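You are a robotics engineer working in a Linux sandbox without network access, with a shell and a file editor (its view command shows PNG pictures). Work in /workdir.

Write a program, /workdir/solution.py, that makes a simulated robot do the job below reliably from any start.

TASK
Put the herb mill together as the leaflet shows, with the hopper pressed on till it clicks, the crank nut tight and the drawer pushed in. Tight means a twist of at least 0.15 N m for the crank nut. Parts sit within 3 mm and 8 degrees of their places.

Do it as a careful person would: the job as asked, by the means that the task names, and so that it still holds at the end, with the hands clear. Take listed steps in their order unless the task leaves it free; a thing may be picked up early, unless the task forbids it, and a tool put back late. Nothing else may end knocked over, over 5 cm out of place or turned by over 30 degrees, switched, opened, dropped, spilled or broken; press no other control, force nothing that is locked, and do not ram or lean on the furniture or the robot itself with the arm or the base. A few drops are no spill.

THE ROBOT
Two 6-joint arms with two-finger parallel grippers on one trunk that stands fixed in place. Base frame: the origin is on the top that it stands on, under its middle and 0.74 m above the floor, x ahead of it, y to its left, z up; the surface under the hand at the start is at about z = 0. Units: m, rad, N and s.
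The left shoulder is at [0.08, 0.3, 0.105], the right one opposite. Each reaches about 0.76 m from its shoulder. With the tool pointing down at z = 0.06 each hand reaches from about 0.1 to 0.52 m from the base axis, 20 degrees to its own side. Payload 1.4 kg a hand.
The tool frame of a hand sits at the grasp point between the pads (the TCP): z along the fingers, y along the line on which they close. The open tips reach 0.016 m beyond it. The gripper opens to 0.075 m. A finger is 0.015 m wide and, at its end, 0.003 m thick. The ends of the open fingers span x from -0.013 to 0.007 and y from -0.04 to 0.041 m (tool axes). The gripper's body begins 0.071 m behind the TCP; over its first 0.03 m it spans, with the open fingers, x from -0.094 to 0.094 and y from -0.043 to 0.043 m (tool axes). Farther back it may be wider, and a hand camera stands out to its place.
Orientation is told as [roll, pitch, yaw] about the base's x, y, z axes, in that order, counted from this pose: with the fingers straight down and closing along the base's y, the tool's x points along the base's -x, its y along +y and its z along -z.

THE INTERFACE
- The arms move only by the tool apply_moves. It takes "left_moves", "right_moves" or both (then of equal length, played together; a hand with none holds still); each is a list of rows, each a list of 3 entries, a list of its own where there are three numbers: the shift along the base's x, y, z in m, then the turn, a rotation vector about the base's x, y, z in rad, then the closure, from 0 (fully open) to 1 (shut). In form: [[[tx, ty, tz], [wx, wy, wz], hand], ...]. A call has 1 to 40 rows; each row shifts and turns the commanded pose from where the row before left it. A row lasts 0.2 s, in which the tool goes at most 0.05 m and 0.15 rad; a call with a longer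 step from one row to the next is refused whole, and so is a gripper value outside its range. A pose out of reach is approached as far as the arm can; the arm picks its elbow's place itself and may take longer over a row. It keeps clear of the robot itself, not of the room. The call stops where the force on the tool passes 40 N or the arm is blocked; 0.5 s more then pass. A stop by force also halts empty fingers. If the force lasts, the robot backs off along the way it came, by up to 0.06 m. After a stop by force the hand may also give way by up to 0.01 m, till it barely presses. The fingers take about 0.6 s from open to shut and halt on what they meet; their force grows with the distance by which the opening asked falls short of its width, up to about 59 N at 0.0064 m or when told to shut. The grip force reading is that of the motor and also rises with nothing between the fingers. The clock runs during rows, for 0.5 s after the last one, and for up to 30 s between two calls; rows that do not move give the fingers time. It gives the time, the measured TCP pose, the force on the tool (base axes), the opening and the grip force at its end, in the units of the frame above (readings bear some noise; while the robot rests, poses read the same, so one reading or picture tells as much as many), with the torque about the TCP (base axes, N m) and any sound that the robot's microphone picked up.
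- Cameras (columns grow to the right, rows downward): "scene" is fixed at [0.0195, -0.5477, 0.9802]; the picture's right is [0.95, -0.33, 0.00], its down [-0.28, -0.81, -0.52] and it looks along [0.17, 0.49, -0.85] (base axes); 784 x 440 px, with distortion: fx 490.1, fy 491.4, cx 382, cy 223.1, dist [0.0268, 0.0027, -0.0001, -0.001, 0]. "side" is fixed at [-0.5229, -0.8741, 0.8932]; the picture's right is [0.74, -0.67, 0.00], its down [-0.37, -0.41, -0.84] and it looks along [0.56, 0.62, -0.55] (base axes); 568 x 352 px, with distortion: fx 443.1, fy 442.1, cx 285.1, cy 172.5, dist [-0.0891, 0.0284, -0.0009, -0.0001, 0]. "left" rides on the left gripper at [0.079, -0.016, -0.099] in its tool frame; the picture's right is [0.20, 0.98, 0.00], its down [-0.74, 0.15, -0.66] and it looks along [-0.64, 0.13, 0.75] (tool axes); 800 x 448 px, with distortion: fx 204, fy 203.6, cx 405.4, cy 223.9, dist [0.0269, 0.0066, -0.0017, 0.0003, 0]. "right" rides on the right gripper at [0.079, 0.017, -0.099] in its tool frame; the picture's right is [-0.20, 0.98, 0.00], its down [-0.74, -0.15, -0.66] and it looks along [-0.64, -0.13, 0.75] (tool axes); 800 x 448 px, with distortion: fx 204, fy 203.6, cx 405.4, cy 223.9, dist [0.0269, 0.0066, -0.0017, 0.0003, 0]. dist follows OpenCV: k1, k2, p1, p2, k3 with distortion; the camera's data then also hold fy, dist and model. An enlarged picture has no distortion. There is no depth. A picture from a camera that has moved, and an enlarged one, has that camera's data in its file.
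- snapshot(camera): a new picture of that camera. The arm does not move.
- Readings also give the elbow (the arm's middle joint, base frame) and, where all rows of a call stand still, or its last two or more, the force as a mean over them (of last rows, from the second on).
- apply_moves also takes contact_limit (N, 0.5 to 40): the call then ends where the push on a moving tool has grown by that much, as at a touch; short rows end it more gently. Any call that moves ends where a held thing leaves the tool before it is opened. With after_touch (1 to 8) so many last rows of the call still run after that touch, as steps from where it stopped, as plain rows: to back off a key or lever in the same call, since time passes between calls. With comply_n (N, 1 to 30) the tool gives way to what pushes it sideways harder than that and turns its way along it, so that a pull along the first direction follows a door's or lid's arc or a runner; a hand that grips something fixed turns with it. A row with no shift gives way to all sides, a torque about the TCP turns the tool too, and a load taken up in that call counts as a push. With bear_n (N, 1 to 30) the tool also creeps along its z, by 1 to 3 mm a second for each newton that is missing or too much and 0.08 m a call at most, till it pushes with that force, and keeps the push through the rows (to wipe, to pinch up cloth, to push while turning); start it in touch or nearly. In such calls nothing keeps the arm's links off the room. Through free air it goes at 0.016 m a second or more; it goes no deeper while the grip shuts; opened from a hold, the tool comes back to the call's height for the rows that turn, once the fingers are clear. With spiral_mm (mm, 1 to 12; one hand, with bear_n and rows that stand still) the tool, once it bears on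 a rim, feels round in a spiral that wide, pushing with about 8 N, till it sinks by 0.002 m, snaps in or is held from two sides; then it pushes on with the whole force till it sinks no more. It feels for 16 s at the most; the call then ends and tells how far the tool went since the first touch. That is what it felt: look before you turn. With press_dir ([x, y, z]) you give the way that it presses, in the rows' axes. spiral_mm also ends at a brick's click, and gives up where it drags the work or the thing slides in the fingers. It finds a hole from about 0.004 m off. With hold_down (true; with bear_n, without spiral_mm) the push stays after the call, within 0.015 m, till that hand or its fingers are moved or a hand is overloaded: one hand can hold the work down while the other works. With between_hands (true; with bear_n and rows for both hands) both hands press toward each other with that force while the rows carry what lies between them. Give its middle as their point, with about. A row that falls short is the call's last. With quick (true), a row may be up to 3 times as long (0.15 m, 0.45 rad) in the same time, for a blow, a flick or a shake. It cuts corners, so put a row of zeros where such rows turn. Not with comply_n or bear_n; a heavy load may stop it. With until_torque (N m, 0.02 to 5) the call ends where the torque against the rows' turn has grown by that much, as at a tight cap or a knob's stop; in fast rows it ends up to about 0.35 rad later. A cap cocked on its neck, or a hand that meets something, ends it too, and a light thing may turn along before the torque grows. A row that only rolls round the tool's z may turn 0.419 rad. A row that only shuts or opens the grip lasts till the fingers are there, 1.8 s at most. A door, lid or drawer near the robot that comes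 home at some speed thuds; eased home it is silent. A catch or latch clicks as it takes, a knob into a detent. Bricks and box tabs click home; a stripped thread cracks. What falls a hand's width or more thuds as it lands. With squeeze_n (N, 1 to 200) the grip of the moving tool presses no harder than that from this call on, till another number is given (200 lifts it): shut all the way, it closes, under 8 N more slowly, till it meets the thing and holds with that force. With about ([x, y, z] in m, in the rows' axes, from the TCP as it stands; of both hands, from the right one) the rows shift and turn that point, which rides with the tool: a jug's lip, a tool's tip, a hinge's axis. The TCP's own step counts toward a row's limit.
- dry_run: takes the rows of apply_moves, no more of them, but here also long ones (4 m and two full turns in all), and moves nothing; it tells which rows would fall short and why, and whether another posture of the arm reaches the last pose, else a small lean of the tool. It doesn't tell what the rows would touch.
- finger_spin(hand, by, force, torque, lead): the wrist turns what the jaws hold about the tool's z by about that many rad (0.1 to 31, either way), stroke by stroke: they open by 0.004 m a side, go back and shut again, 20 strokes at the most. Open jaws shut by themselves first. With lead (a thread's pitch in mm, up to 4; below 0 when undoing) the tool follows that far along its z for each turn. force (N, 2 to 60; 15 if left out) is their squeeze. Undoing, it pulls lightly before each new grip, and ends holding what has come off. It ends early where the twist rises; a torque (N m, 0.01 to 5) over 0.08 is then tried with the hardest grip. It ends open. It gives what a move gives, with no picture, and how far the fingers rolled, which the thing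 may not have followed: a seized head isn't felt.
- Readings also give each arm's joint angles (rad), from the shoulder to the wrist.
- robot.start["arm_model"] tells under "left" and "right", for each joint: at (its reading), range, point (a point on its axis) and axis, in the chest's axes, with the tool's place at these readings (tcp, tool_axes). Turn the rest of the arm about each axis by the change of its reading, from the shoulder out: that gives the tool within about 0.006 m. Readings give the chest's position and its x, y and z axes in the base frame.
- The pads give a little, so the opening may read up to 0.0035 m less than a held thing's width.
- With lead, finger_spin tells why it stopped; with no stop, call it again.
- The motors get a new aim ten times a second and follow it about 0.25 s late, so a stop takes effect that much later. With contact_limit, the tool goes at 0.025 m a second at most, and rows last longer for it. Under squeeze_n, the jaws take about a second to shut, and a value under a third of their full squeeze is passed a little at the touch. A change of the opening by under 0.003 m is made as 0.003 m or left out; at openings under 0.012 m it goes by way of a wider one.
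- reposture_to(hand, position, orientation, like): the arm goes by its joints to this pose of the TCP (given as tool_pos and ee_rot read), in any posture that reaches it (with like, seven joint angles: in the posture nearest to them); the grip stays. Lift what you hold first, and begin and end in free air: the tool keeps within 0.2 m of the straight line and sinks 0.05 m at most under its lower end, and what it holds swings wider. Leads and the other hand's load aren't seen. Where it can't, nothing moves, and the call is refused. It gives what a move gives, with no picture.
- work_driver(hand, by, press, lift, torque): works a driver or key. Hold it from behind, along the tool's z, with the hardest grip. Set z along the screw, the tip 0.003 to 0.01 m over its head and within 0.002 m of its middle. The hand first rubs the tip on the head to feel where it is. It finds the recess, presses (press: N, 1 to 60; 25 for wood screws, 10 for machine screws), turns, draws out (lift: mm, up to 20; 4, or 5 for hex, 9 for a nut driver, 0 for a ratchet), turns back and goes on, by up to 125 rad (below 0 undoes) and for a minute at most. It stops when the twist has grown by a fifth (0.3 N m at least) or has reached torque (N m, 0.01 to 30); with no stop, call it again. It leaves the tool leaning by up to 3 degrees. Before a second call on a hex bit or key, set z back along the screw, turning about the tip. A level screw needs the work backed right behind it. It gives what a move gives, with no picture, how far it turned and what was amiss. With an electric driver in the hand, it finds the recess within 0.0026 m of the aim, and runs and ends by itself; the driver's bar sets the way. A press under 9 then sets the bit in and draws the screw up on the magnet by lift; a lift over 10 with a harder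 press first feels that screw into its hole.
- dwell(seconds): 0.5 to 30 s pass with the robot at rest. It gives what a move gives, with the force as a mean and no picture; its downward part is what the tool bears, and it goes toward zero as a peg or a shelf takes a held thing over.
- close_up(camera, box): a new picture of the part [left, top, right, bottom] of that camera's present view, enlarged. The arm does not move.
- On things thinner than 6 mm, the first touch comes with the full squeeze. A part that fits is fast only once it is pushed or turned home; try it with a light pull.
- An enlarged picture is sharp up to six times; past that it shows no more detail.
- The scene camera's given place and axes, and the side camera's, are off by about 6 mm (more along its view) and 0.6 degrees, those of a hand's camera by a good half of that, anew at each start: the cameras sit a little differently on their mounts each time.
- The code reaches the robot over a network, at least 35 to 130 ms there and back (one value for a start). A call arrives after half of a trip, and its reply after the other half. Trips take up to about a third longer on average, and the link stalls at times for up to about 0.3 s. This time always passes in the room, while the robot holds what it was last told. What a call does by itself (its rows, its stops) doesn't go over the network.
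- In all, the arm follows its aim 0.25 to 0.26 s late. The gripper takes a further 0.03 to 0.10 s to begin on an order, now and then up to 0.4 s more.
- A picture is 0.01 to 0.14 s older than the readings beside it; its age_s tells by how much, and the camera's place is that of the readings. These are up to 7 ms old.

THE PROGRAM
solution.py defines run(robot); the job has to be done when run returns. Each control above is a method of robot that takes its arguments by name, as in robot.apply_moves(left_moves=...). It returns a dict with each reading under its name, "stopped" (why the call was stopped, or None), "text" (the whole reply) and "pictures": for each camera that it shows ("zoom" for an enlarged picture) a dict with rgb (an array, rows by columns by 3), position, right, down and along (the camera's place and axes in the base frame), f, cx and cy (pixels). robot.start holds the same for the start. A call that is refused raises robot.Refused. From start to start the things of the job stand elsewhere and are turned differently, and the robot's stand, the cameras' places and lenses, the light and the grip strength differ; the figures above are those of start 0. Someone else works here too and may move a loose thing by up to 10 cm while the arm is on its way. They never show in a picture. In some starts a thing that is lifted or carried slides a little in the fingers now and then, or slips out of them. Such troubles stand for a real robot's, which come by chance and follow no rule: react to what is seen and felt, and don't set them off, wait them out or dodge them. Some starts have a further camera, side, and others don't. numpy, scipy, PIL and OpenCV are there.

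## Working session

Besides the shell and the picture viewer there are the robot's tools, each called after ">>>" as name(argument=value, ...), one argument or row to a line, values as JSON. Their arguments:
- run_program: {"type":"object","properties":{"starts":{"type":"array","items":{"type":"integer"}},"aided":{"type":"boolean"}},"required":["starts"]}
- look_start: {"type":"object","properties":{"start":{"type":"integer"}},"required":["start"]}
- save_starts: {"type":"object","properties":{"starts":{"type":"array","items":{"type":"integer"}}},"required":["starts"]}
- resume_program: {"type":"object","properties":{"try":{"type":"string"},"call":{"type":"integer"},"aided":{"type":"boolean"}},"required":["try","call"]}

Start 0 reads:
t: 0.0
left_tool_pos: [0.3977, 0.2926, 0.113]
left_ee_rot: [-0.017, 0.01, 0.007]
left_ft_force: [0.5, -0.1, -0.1]
left_moment: [-0.01, -0.01, 0.03]
left_finger_gap: 0.0749
left_finger_force: 0.0
left_joint angles: [0.01, 0.438, 0.0, 1.339, 1.375, 1.553, 0.017]
left_elbow: [0.192, 0.2989, 0.344]
right_tool_pos: [0.3977, -0.2941, 0.1212]
right_ee_rot: [0.013, 0.021, -0.005]
right_ft_force: [-0.4, 0.5, -0.8]
right_moment: [0.04, 0.01, -0.03]
right_finger_gap: 0.0749
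right_finger_force: 0.0
right_joint angles: [0.009, 0.452, 0.0, 1.288, 1.422, 1.559, 0.014]
right_elbow: [0.195, -0.299, 0.3429]
chest position: [-0.0, 0.0, 0.1052]
chest axes: [[1.0, 0.0, 0.0], [0.0, 1.0, 0.0], [0.0, 0.0, 1.0]]
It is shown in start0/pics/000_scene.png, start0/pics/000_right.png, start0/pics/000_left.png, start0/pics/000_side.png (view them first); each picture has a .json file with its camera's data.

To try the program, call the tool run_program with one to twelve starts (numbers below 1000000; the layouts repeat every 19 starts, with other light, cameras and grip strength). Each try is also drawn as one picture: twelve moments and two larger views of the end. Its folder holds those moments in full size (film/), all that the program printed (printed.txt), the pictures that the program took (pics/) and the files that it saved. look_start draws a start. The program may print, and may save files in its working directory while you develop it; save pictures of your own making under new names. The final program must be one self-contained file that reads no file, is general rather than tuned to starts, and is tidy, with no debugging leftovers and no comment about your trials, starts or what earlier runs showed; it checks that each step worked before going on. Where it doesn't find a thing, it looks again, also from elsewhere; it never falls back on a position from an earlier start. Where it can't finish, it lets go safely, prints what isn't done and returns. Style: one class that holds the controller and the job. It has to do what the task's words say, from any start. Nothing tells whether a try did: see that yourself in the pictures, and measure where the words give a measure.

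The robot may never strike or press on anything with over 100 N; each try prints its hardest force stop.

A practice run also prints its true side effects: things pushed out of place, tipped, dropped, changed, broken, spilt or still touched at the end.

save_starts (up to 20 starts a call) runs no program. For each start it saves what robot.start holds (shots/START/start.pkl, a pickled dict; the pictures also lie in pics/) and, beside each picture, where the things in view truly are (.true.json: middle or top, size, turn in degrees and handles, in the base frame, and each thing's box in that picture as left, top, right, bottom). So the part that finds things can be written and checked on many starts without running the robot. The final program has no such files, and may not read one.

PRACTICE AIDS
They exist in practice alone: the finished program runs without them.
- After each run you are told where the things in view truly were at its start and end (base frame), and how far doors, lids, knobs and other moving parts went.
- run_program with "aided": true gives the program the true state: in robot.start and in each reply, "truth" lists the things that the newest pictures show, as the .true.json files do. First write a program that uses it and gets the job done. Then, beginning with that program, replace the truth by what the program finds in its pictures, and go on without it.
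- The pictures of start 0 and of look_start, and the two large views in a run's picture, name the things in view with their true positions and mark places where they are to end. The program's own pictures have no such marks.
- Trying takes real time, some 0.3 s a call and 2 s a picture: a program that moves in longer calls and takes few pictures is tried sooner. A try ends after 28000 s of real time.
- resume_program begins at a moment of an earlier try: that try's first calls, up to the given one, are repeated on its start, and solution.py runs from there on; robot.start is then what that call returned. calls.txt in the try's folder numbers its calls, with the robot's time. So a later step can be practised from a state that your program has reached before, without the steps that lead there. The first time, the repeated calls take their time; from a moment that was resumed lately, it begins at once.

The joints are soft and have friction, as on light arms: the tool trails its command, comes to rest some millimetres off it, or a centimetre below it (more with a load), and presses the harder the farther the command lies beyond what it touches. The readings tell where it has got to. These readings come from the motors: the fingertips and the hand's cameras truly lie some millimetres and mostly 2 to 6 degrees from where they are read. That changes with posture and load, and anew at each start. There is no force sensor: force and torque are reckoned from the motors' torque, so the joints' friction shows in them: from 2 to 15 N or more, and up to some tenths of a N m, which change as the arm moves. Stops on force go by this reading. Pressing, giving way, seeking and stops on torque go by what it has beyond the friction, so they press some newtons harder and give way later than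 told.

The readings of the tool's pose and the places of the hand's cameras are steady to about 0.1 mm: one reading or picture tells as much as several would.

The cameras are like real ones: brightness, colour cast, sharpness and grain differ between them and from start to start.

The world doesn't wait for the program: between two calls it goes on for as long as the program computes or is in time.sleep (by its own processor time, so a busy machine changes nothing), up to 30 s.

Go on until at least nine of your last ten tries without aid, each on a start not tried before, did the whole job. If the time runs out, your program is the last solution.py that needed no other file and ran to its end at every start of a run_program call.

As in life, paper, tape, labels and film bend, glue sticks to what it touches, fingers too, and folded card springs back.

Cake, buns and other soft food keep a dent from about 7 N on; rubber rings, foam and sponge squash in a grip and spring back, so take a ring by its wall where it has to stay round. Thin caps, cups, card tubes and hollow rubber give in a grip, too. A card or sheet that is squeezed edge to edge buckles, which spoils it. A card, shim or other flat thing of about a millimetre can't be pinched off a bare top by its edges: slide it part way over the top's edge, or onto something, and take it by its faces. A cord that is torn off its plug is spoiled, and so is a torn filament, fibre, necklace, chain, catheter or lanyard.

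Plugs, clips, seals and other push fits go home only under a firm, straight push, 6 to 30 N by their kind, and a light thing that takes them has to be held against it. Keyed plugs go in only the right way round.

```bash
cd /workdir; ls -laR . | head -50; cat start0/pics/*.json; nproc; free -g; python3 -c "import cv2, scipy, numpy; print(cv2.__version__, scipy.__version__, numpy.__version__)"
```

```text
.:
total 16
drwxr-xr-x  4 agent agent 4096 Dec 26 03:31 .
drwxr-xr-x 22 root  root  4096 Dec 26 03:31 ..
drwxr-xr-x  2 agent agent 4096 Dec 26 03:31 pics
drwxr-xr-x  3 agent agent 4096 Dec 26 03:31 start0

./pics:
total 8
drwxr-xr-x 2 agent agent 4096 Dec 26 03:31 .
drwxr-xr-x 4 agent agent 4096 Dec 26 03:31 ..

./start0:
total 12
drwxr-xr-x 3 agent agent 4096 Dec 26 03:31 .
drwxr-xr-x 4 agent agent 4096 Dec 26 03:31 ..
drwxr-xr-x 2 agent agent 4096 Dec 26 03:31 pics

./start0/pics:
total 1752
drwxr-xr-x 2 agent agent   4096 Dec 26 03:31 .
drwxr-xr-x 3 agent agent   4096 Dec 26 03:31 ..
-rw-r--r-- 1 agent agent    276 Jan  1  1970 000_left.json
-rw-r--r-- 1 agent agent 497129 Jan  1  1970 000_left.png
-rw-r--r-- 1 agent agent    276 Jan  1  1970 000_right.json
-rw-r--r-- 1 agent agent 512154 Jan  1  1970 000_right.png
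-rw-r--r-- 1 agent agent    276 Jan  1  1970 000_scene.json
-rw-r--r-- 1 agent agent 434058 Jan  1  1970 000_scene.png
-rw-r--r-- 1 agent agent    280 Jan  1  1970 000_side.json
-rw-r--r-- 1 agent agent 318545 Jan  1  1970 000_side.png
{"position": [0.3195, 0.277, 0.2139], "right": [-0.2085, 0.9779, -0.0138], "down": [0.7439, 0.1678, 0.6468], "along": [0.6349, 0.1246, -0.7625], "f": 204.0, "cx": 405.4, "cy": 223.9, "fy": 203.6, "dist": [0.0269, 0.0066, -0.0017, 0.0003, 0], "model": "radial", "age_s": 0.052}{"position": [0.3205, -0.2794, 0.2228], "right": [0.2094, 0.9778, 0.0079], "down": [0.7511, -0.166, 0.639], "along": [0.6262, -0.1279, -0.7691], "f": 204.0, "cx": 405.4, "cy": 223.9, "fy": 203.6, "dist": [0.0269, 0.0066, -0.0017, 0.0003, 0], "model": "radial", "age_s": 0.028}{"position": [0.0195, -0.5477, 0.9802], "right": [0.9457, -0.3251, 0.0], "down": [-0.2774, -0.807, -0.5214], "along": [0.1695, 0.4931, -0.8533], "f": 490.1, "cx": 382.0, "cy": 223.1, "fy": 491.4, "dist": [0.0268, 0.0027, -0.0001, -0.001, 0], "model": "radial", "age_s": 0.033}{"position": [-0.5229, -0.8741, 0.8932], "right": [0.7447, -0.6674, 0.0], "down": [-0.3655, -0.4079, -0.8367], "along": [0.5584, 0.6231, -0.5477], "f": 443.1, "cx": 285.1, "cy": 172.5, "fy": 442.1, "dist": [-0.0891, 0.0284, -0.0009, -0.0001, 0], "model": "radial", "age_s": 0.082}2
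               total        used        free      shared  buff/cache   available
Mem:               3           0           3           0           0           3
Swap:              0           0           0
4.12.0 1.16.1 2.3.5
```

View /workdir/start0/pics/000_scene.png

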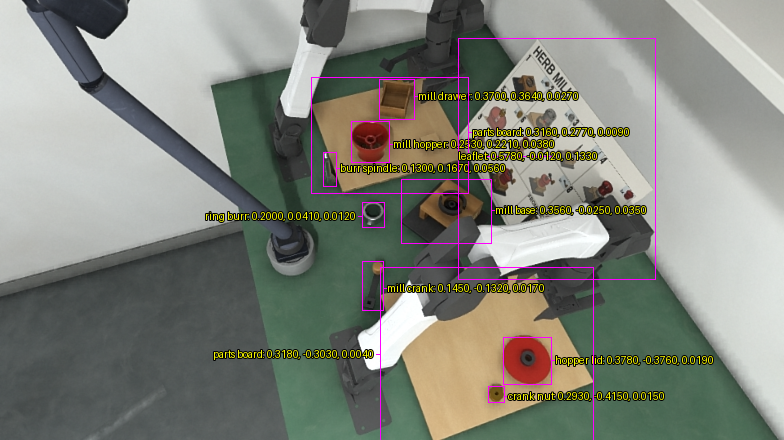

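View /workdir/start0/pics/000_right.png

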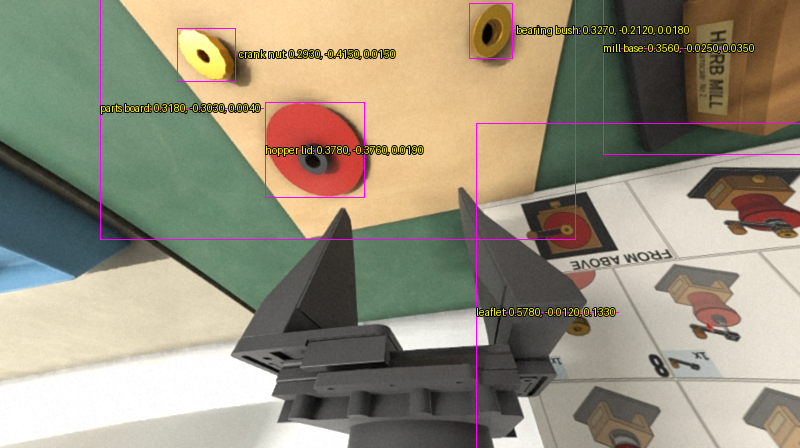

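View /workdir/start0/pics/000_left.png

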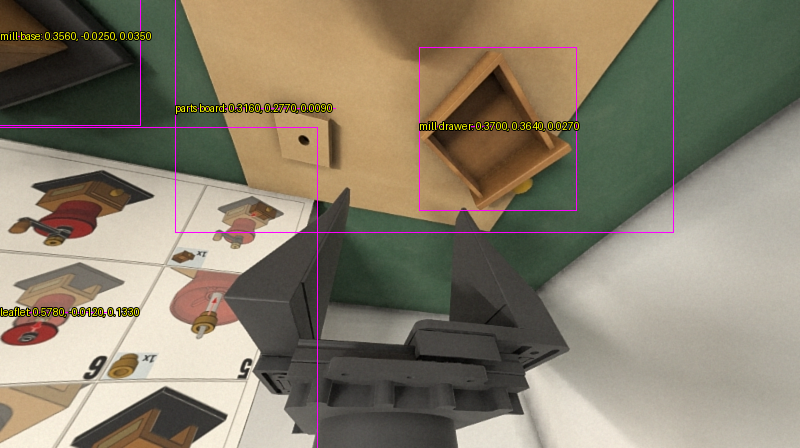

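View /workdir/start0/pics/000_side.png

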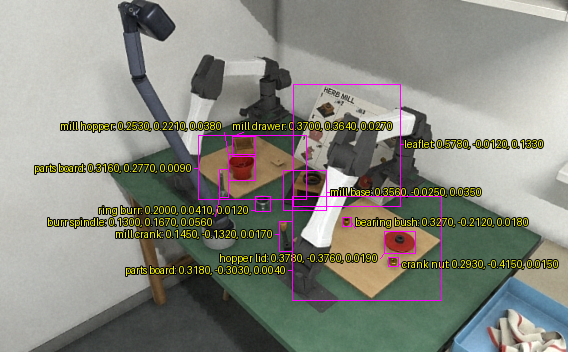

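>>> save_starts(
  starts=[0,1,2,3,4,5,6,7,8,9,10,11,12,13,14,15,16,17,18],
)

```text
shots/0: start.pkl, pics/000_scene.true.json, pics/000_right.true.json, pics/000_left.true.json, pics/000_side.true.json
shots/1: start.pkl, pics/000_scene.true.json, pics/000_right.true.json, pics/000_left.true.json, pics/000_side.true.json
shots/2: start.pkl, pics/000_scene.true.json, pics/000_right.true.json, pics/000_left.true.json, pics/000_side.true.json
shots/3: start.pkl, pics/000_scene.true.json, pics/000_right.true.json, pics/000_left.true.json, pics/000_side.true.json
shots/4: start.pkl, pics/000_scene.true.json, pics/000_right.true.json, pics/000_left.true.json, pics/000_side.true.json
shots/5: start.pkl, pics/000_scene.true.json, pics/000_right.true.json, pics/000_left.true.json, pics/000_side.true.json
shots/6: start.pkl, pics/000_scene.true.json, pics/000_right.true.json, pics/000_left.true.json, pics/000_side.true.json
shots/7: start.pkl, pics/000_scene.true.json, pics/000_right.true.json, pics/000_left.true.json, pics/000_side.true.json
shots/8: start.pkl, pics/000_scene.true.json, pics/000_right.true.json, pics/000_left.true.json, pics/000_side.true.json
shots/9: start.pkl, pics/000_scene.true.json, pics/000_right.true.json, pics/000_left.true.json, pics/000_side.true.json
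shots/10: start.pkl, pics/000_scene.true.json, pics/000_right.true.json, pics/000_left.true.json, pics/000_side.true.json
shots/11: start.pkl, pics/000_scene.true.json, pics/000_right.true.json, pics/000_left.true.json, pics/000_side.true.json
shots/12: start.pkl, pics/000_scene.true.json, pics/000_right.true.json, pics/000_left.true.json, pics/000_side.true.json
shots/13: start.pkl, pics/000_scene.true.json, pics/000_right.true.json, pics/000_left.true.json, pics/000_side.true.json
shots/14: start.pkl, pics/000_scene.true.json, pics/000_right.true.json, pics/000_left.true.json, pics/000_side.true.json
shots/15: start.pkl, pics/000_scene.true.json, pics/000_right.true.json, pics/000_left.true.json, pics/000_side.true.json
shots/16: start.pkl, pics/000_scene.true.json, pics/000_right.true.json, pics/000_left.true.json, pics/000_side.true.json
shots/17: start.pkl, pics/000_scene.true.json, pics/000_right.true.json, pics/000_left.true.json, pics/000_side.true.json
shots/18: start.pkl, pics/000_scene.true.json, pics/000_right.true.json, pics/000_left.true.json, pics/000_side.true.json
```

```bash
cd /workdir; ls -R shots/0; cat shots/0/pics/000_scene.true.json; echo; python3 -c "
import pickle
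s=pickle.load(open('shots/0/start.pkl','rb'))
for k,v in s.items():
    if k=='pictures':
        for c,p in v.items(): print(c,{a:(b if a!='rgb' else b.shape) for a,b in p.items()})
    else: print(k,':',v)
"
```

```text
shots/0:
pics
start.pkl

shots/0/pics:
000_left.json
000_left.png
000_left.true.json
000_right.json
000_right.png
000_right.true.json
000_scene.json
000_scene.png
000_scene.true.json
000_side.json
000_side.png
000_side.true.json
{"time_s": 0.0, "things": [{"name": "mill base", "centre": [0.356, -0.025, 0.035], "size": [0.15, 0.15, 0.07], "yaw": -60.0, "tilt": 0, "foot_top_z": [0.0, 0.07], "box": [401, 179, 491, 243]}, {"name": "ring burr", "centre": [0.2, 0.041, 0.012], "size": [0.06, 0.047, 0.024], "yaw": -126.0, "tilt": 0, "foot_top_z": [0.0, 0.024], "box": [362, 202, 384, 227]}, {"name": "burr spindle", "centre": [0.13, 0.167, 0.056], "size": [0.031, 0.031, 0.113], "yaw": 5.0, "tilt": 0, "foot_top_z": [0.0, 0.113], "box": [323, 152, 336, 186]}, {"name": "bearing bush", "centre": [0.327, -0.212, 0.018], "size": [0.023, 0.023, 0.019], "yaw": -63.0, "tilt": 0, "foot_top_z": [0.008, 0.027]}, {"name": "hopper lid", "centre": [0.378, -0.376, 0.019], "size": [0.09, 0.09, 0.021], "yaw": 75.0, "tilt": 0, "foot_top_z": [0.008, 0.029], "box": [503, 337, 551, 384]}, {"name": "mill crank", "centre": [0.145, -0.132, 0.017], "size": [0.098, 0.023, 0.034], "yaw": 58.0, "tilt": 0, "foot_top_z": [0.0, 0.034], "box": [362, 261, 383, 310]}, {"name": "mill drawer", "centre": [0.37, 0.364, 0.027], "size": [0.084, 0.113, 0.038], "yaw": 150.0, "tilt": 0, "foot_top_z": [0.008, 0.046], "box": [379, 79, 414, 119]}, {"name": "mill hopper", "centre": [0.253, 0.221, 0.038], "size": [0.09, 0.09, 0.06], "yaw": -71.0, "tilt": 0, "foot_top_z": [0.008, 0.068], "box": [351, 121, 389,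 162]}, {"name": "crank nut", "centre": [0.293, -0.415, 0.015], "size": [0.026, 0.026, 0.014], "yaw": -161.0, "tilt": 0, "foot_top_z": [0.008, 0.022], "box": [488, 386, 504, 402]}, {"name": "parts board", "centre": [0.316, 0.277, 0.009], "size": [0.3, 0.33, 0.018], "yaw": -90.0, "tilt": 0, "foot_top_z": [0.0, 0.018], "box": [311, 77, 468, 193]}, {"name": "parts board", "centre": [0.318, -0.303, 0.004], "size": [0.3, 0.33, 0.008], "yaw": -90.0, "tilt": 0, "foot_top_z": [0.0, 0.008], "box": [380, 267, 593, 444]}, {"name": "leaflet", "centre": [0.578, -0.012, 0.133], "size": [0.42, 0.193, 0.265], "yaw": -90.0, "tilt": 0, "foot_top_z": [0.0, 0.265], "box": [458, 38, 655, 279]}]}
stopped : None
text : t: 0.0
left_tool_pos: [0.3977, 0.2926, 0.113]
left_ee_rot: [-0.017, 0.01, 0.007]
left_ft_force: [0.5, -0.1, -0.1]
left_moment: [-0.01, -0.01, 0.03]
left_finger_gap: 0.0749
left_finger_force: 0.0
left_joint angles: [0.01, 0.438, 0.0, 1.339, 1.375, 1.553, 0.017]
left_elbow: [0.192, 0.2989, 0.344]
right_tool_pos: [0.3977, -0.2941, 0.1212]
right_ee_rot: [0.013, 0.021, -0.005]
right_ft_force: [-0.4, 0.5, -0.8]
right_moment: [0.04, 0.01, -0.03]
right_finger_gap: 0.0749
right_finger_force: 0.0
right_joint angles: [0.009, 0.452, 0.0, 1.288, 1.422, 1.559, 0.014]
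right_elbow: [0.195, -0.299, 0.3429]
chest position: [-0.0, 0.0, 0.1052]
chest axes: [[1.0, 0.0, 0.0], [0.0, 1.0, 0.0], [0.0, 0.0, 1.0]]
t : 0.0
left_tool_pos : [0.3977, 0.2926, 0.113]
left_ee_rot : [-0.017, 0.01, 0.007]
left_ft_force : [0.5, -0.1, -0.1]
left_moment : [-0.01, -0.01, 0.03]
left_finger_gap : 0.0749
left_finger_force : 0.0
left_joint angles : [0.01, 0.438, 0.0, 1.339, 1.375, 1.553, 0.017]
left_elbow : [0.192, 0.2989, 0.344]
right_tool_pos : [0.3977, -0.2941, 0.1212]
right_ee_rot : [0.013, 0.021, -0.005]
right_ft_force : [-0.4, 0.5, -0.8]
right_moment : [0.04, 0.01, -0.03]
right_finger_gap : 0.0749
right_finger_force : 0.0
right_joint angles : [0.009, 0.452, 0.0, 1.288, 1.422, 1.559, 0.014]
right_elbow : [0.195, -0.299, 0.3429]
chest position : [-0.0, 0.0, 0.1052]
chest axes : [[1.0, 0.0, 0.0], [0.0, 1.0, 0.0], [0.0, 0.0, 1.0]]
scene {'position': array([ 0.0195, -0.5477,  0.9802]), 'right': array([ 0.9457, -0.3251,  0.    ]), 'down': array([-0.2774, -0.807 , -0.5214]), 'along': array([ 0.1695,  0.4931, -0.8533]), 'f': 490.1, 'cx': 382.0, 'cy': 223.1, 'fy': 491.4, 'dist': array([ 0.0268,  0.0027, -0.0001, -0.001 ,  0.    ]), 'model': 'radial', 'age_s': 0.033, 'rgb': (440, 784, 3)}
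right {'position': array([ 0.3205, -0.2794,  0.2228]), 'right': array([0.2094, 0.9778, 0.0079]), 'down': array([ 0.7511, -0.166 ,  0.639 ]), 'along': array([ 0.6262, -0.1279, -0.7691]), 'f': 204.0, 'cx': 405.4, 'cy': 223.9, 'fy': 203.6, 'dist': array([ 0.0269,  0.0066, -0.0017,  0.0003,  0.    ]), 'model': 'radial', 'age_s': 0.028, 'rgb': (448, 800, 3)}
left {'position': array([0.3195, 0.277 , 0.2139]), 'right': array([-0.2085,  0.9779, -0.0138]), 'down': array([0.7439, 0.1678, 0.6468]), 'along': array([ 0.6349,  0.1246, -0.7625]), 'f': 204.0, 'cx': 405.4, 'cy': 223.9, 'fy': 203.6, 'dist': array([ 0.0269,  0.0066, -0.0017,  0.0003,  0.    ]), 'model': 'radial', 'age_s': 0.052, 'rgb': (448, 800, 3)}
side {'position': array([-0.5229, -0.8741,  0.8932]), 'right': array([ 0.7447, -0.6674,  0.    ]), 'down': array([-0.3655, -0.4079, -0.8367]), 'along': array([ 0.5584,  0.6231, -0.5477]), 'f': 443.1, 'cx': 285.1, 'cy': 172.5, 'fy': 442.1, 'dist': array([-0.0891,  0.0284, -0.0009, -0.0001,  0.    ]), 'model': 'radial', 'age_s': 0.082, 'rgb': (352, 568, 3)}
arm_model : {'left': {'at': [0.011, 0.43808, 0.0, 1.33832, 1.37497, 1.55387, 0.01815], 'range': [[-2.58309, 3.01942], [-1.53589, 2.05949], [0.0, 0.0], [0.03491, 3.05433], [-1.53589, 1.53589], [0.03491, 3.10669], [-2.05949, 2.05949]], 'point': [[0.06, 0.3, -0.0409], [0.08, 0.2998, 0.0], [0.08, 0.2998, 0.0], [0.192, 0.2985, 0.2391], [0.444, 0.2957, 0.2478], [0.4828, 0.2953, 0.1735], [0.443, 0.2952, 0.1385]], 'axis': [[0.0, 0.0, -1.0], [0.0111, 0.9999, 0.0], [0.0, 0.0, 0.0], [0.0111, 0.9999, 0.0], [0.0111, 0.9999, 0.0], [0.9999, -0.0111, -0.0097], [0.0099, 0.0169, 0.9998]], 'slides': [False, False, False, False, False, False, False], 'tcp': [0.3977, 0.2926, 0.008], 'tool_axes': [[-0.9999, -0.0071, 0.01], [-0.0073, 0.9998, -0.0168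], [-0.0099, -0.0169, -0.9998]]}, 'right': {'at': [0.0096, 0.45169, 0.0, 1.2884, 1.42262, 1.55893, 0.01484], 'range': [[-2.58309, 3.01942], [-1.53589, 2.05949], [0.0, 0.0], [0.03491, 3.05433], [-1.53589, 1.53589], [0.03491, 3.10669], [-2.05949, 2.05949]], 'point': [[0.06, -0.3, -0.0409], [0.08, -0.2998, 0.0], [0.08, -0.2998, 0.0], [0.1952, -0.2987, 0.2376], [0.4468, -0.2963, 0.2554], [0.4847, -0.2959, 0.1806], [0.4445, -0.2959, 0.1462]], 'axis': [[0.0, 0.0, 1.0], [-0.0096, 1.0, 0.0], [0.0, 0.0, 0.0], [-0.0096, 1.0, 0.0], [-0.0096, 1.0, 0.0], [-0.9997, -0.0095, 0.021], [-0.0211, 0.0116, -0.9997]], 'slides': [False, False, False, False, False, False, False], 'tcp': [0.3978, -0.2942, 0.0161], 'tool_axes': [[-0.9998, 0.0053, 0.0212], [0.0055, 0.9999, 0.0115], [-0.0211, 0.0116, -0.9997]]}}
```

```bash
cd /workdir; python3 -c "
import json,glob,pickle
for i in range(19):
    t=json.load(open(f'shots/{i}/pics/000_scene.true.json'))['things']
    s=pickle.load(open(f'shots/{i}/start.pkl','rb'))
    print('---',i, s['left_tool_pos'], s['right_tool_pos'], s['chest position'], s['scene']['position'], [k for k in s if k in('side',)], s['scene']['rgb'].shape, s['scene']['f'], s['left']['rgb'].shape, s['left']['f'])
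    for o in t: print('   ',o['name'].ljust(14),o['centre'],o['size'],o['yaw'],o['tilt'],o['foot_top_z'], 'box' in o, {k:v for k,v in o.items() if k not in ('name','centre','size','yaw','tilt','foot_top_z','box')})
"
```

```text
Traceback (most recent call last):
  File "<string>", line 6, in <module>
    print('---',i, s['left_tool_pos'], s['right_tool_pos'], s['chest position'], s['scene']['position'], [k for k in s if k in('side',)], s['scene']['rgb'].shape, s['scene']['f'], s['left']['rgb'].shape, s['left']['f'])
                                                                                 ~^^^^^^^^^
KeyError: 'scene'
```

```bash
cd /workdir; mkdir -p v; python3 -c "
import cv2,numpy as np
ims=[cv2.resize(cv2.imread(f'shots/{i}/pics/000_scene.png'),(784,440)) for i in range(19)]
ims.append(ims[0]*0)
for k in range(4):
    sub=(ims[k*6:k*6+6]+[ims[-1]]*6)[:6]
    cv2.imwrite(f'v/sc{k}.png',np.vstack([np.hstack(sub[j*2:j*2+2]) for j in range(3)]))
"
```

```text
(no output)
```

```bash
cd /workdir; python3 -c "
import json,glob,pickle
for i in range(19):
    t=json.load(open(f'shots/{i}/pics/000_scene.true.json'))['things']
    s=pickle.load(open(f'shots/{i}/start.pkl','rb')); P=s['pictures']
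    print('---',i, s['left_tool_pos'], s['right_tool_pos'], s['chest position'], P['scene']['position'], list(P), P['scene']['rgb'].shape, P['scene']['f'], P['left']['rgb'].shape, P['left']['f'])
    for o in t: print('   ',o['name'].ljust(14),o['centre'],o['size'],o['yaw'],o['tilt'],o['foot_top_z'], 'box' in o, {k:v for k,v in o.items() if k not in ('name','centre','size','yaw','tilt','foot_top_z','box')} or '')
"
```

```text
--- 0 [0.3977, 0.2926, 0.113] [0.3977, -0.2941, 0.1212] [-0.0, 0.0, 0.1052] [ 0.0195 -0.5477  0.9802] ['scene', 'right', 'left', 'side'] (440, 784, 3) 490.1 (448, 800, 3) 204.0
    mill base      [0.356, -0.025, 0.035] [0.15, 0.15, 0.07] -60.0 0 [0.0, 0.07] True 
    ring burr      [0.2, 0.041, 0.012] [0.06, 0.047, 0.024] -126.0 0 [0.0, 0.024] True 
    burr spindle   [0.13, 0.167, 0.056] [0.031, 0.031, 0.113] 5.0 0 [0.0, 0.113] True 
    bearing bush   [0.327, -0.212, 0.018] [0.023, 0.023, 0.019] -63.0 0 [0.008, 0.027] False 
    hopper lid     [0.378, -0.376, 0.019] [0.09, 0.09, 0.021] 75.0 0 [0.008, 0.029] True 
    mill crank     [0.145, -0.132, 0.017] [0.098, 0.023, 0.034] 58.0 0 [0.0, 0.034] True 
    mill drawer    [0.37, 0.364, 0.027] [0.084, 0.113, 0.038] 150.0 0 [0.008, 0.046] True 
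    mill hopper    [0.253, 0.221, 0.038] [0.09, 0.09, 0.06] -71.0 0 [0.008, 0.068] True 
    crank nut      [0.293, -0.415, 0.015] [0.026, 0.026, 0.014] -161.0 0 [0.008, 0.022] True 
    parts board    [0.316, 0.277, 0.009] [0.3, 0.33, 0.018] -90.0 0 [0.0, 0.018] True 
    parts board    [0.318, -0.303, 0.004] [0.3, 0.33, 0.008] -90.0 0 [0.0, 0.008] True 
    leaflet        [0.578, -0.012, 0.133] [0.42, 0.193, 0.265] -90.0 0 [0.0, 0.265] True 
--- 1 [0.3977, 0.2942, 0.1134] [0.3987, -0.2942, 0.1216] [-0.0001, 0.0003, 0.105] [-0.0862 -0.5073  1.422 ] ['scene', 'right', 'left', 'side'] (440, 784, 3) 598.4 (448, 800, 3) 204.0
    mill base      [0.361, -0.128, 0.035] [0.15, 0.15, 0.07] -107.0 0 [0.0, 0.07] True 
    ring burr      [0.187, -0.072, 0.012] [0.06, 0.047, 0.024] -111.0 0 [0.0, 0.024] True 
    burr spindle   [0.379, 0.343, 0.056] [0.031, 0.031, 0.113] 61.0 0 [0.0, 0.113] True 
    bearing bush   [0.631, -0.447, 0.01] [0.023, 0.023, 0.019] -152.0 0 [0.0, 0.019] True 
    hopper lid     [0.423, -0.573, 0.016] [0.09, 0.09, 0.021] 68.0 8 [-0.003, 0.035] True 
    mill crank     [0.162, -0.45, 0.025] [0.098, 0.023, 0.034] -38.0 0 [0.008, 0.042] True 
    mill drawer    [0.225, 0.197, 0.027] [0.084, 0.113, 0.038] -87.0 0 [0.008, 0.046] True 
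    mill hopper    [0.421, 0.204, 0.038] [0.09, 0.09, 0.06] 13.0 0 [0.008, 0.068] True 
    crank nut      [0.436, -0.288, 0.015] [0.026, 0.026, 0.014] -97.0 0 [0.008, 0.022] True 
    parts board    [0.335, 0.175, 0.009] [0.3, 0.33, 0.018] -91.0 0 [0.0, 0.018] True 
    parts board    [0.325, -0.405, 0.004] [0.3, 0.33, 0.008] -91.0 0 [0.0, 0.008] True 
    leaflet        [0.592, -0.12, 0.133] [0.42, 0.193, 0.265] -91.0 0 [0.0, 0.265] True 
--- 2 [0.3985, 0.294, 0.1125] [0.3982, -0.2943, 0.1208] [0.0001, -0.0001, 0.105] [-0.1602 -0.8741  1.0404] ['scene', 'right', 'left', 'side'] (440, 784, 3) 598.4 (448, 800, 3) 204.0
    mill base      [0.346, 0.087, 0.035] [0.15, 0.15, 0.07] 36.0 0 [0.0, 0.07] True 
    ring burr      [0.457, 0.361, 0.02] [0.06, 0.047, 0.024] -65.0 0 [0.008, 0.032] True 
    burr spindle   [0.359, 0.298, 0.064] [0.031, 0.031, 0.113] 156.0 0 [0.008, 0.121] True 
    bearing bush   [0.401, -0.38, 0.012] [0.023, 0.023, 0.019] 175.0 90 [-0.005, 0.028] True 
    hopper lid     [0.397, -0.098, 0.019] [0.09, 0.09, 0.021] -113.0 0 [0.008, 0.029] True 
    mill crank     [0.225, -0.311, 0.025] [0.098, 0.023, 0.034] -104.0 0 [0.008, 0.042] True 
    mill drawer    [0.178, 0.382, 0.026] [0.084, 0.113, 0.038] -1.0 10 [0.0, 0.052] True 
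    mill hopper    [0.441, 0.484, 0.038] [0.09, 0.09, 0.06] 123.0 0 [0.008, 0.068] True 
    crank nut      [0.473, -0.237, 0.015] [0.026, 0.026, 0.014] 134.0 0 [0.008, 0.022] True 
    parts board    [0.35, 0.372, 0.009] [0.3, 0.33, 0.018] -91.0 0 [0.0, 0.018] True 
    parts board    [0.344, -0.208, 0.004] [0.3, 0.33, 0.008] -91.0 0 [0.0, 0.008] True 
    leaflet        [0.608, 0.079, 0.133] [0.42, 0.193, 0.265] -91.0 0 [0.0, 0.265] True 
    washing tub    [0.296, -0.685, 0.03] [0.21, 0.29, 0.06] -90.0 0 [0.0, 0.06] True Traceback (most recent call last):
  File "<string>", line 7, in <module>
    for o in t: print('   ',o['name'].ljust(14),o['centre'],o['size'],o['yaw'],o['tilt'],o['foot_top_z'], 'box' in o, {k:v for k,v in o.items() if k not in ('name','centre','size','yaw','tilt','foot_top_z','box')} or '')
                                                            ~^^^^^^^^
KeyError: 'size'
```

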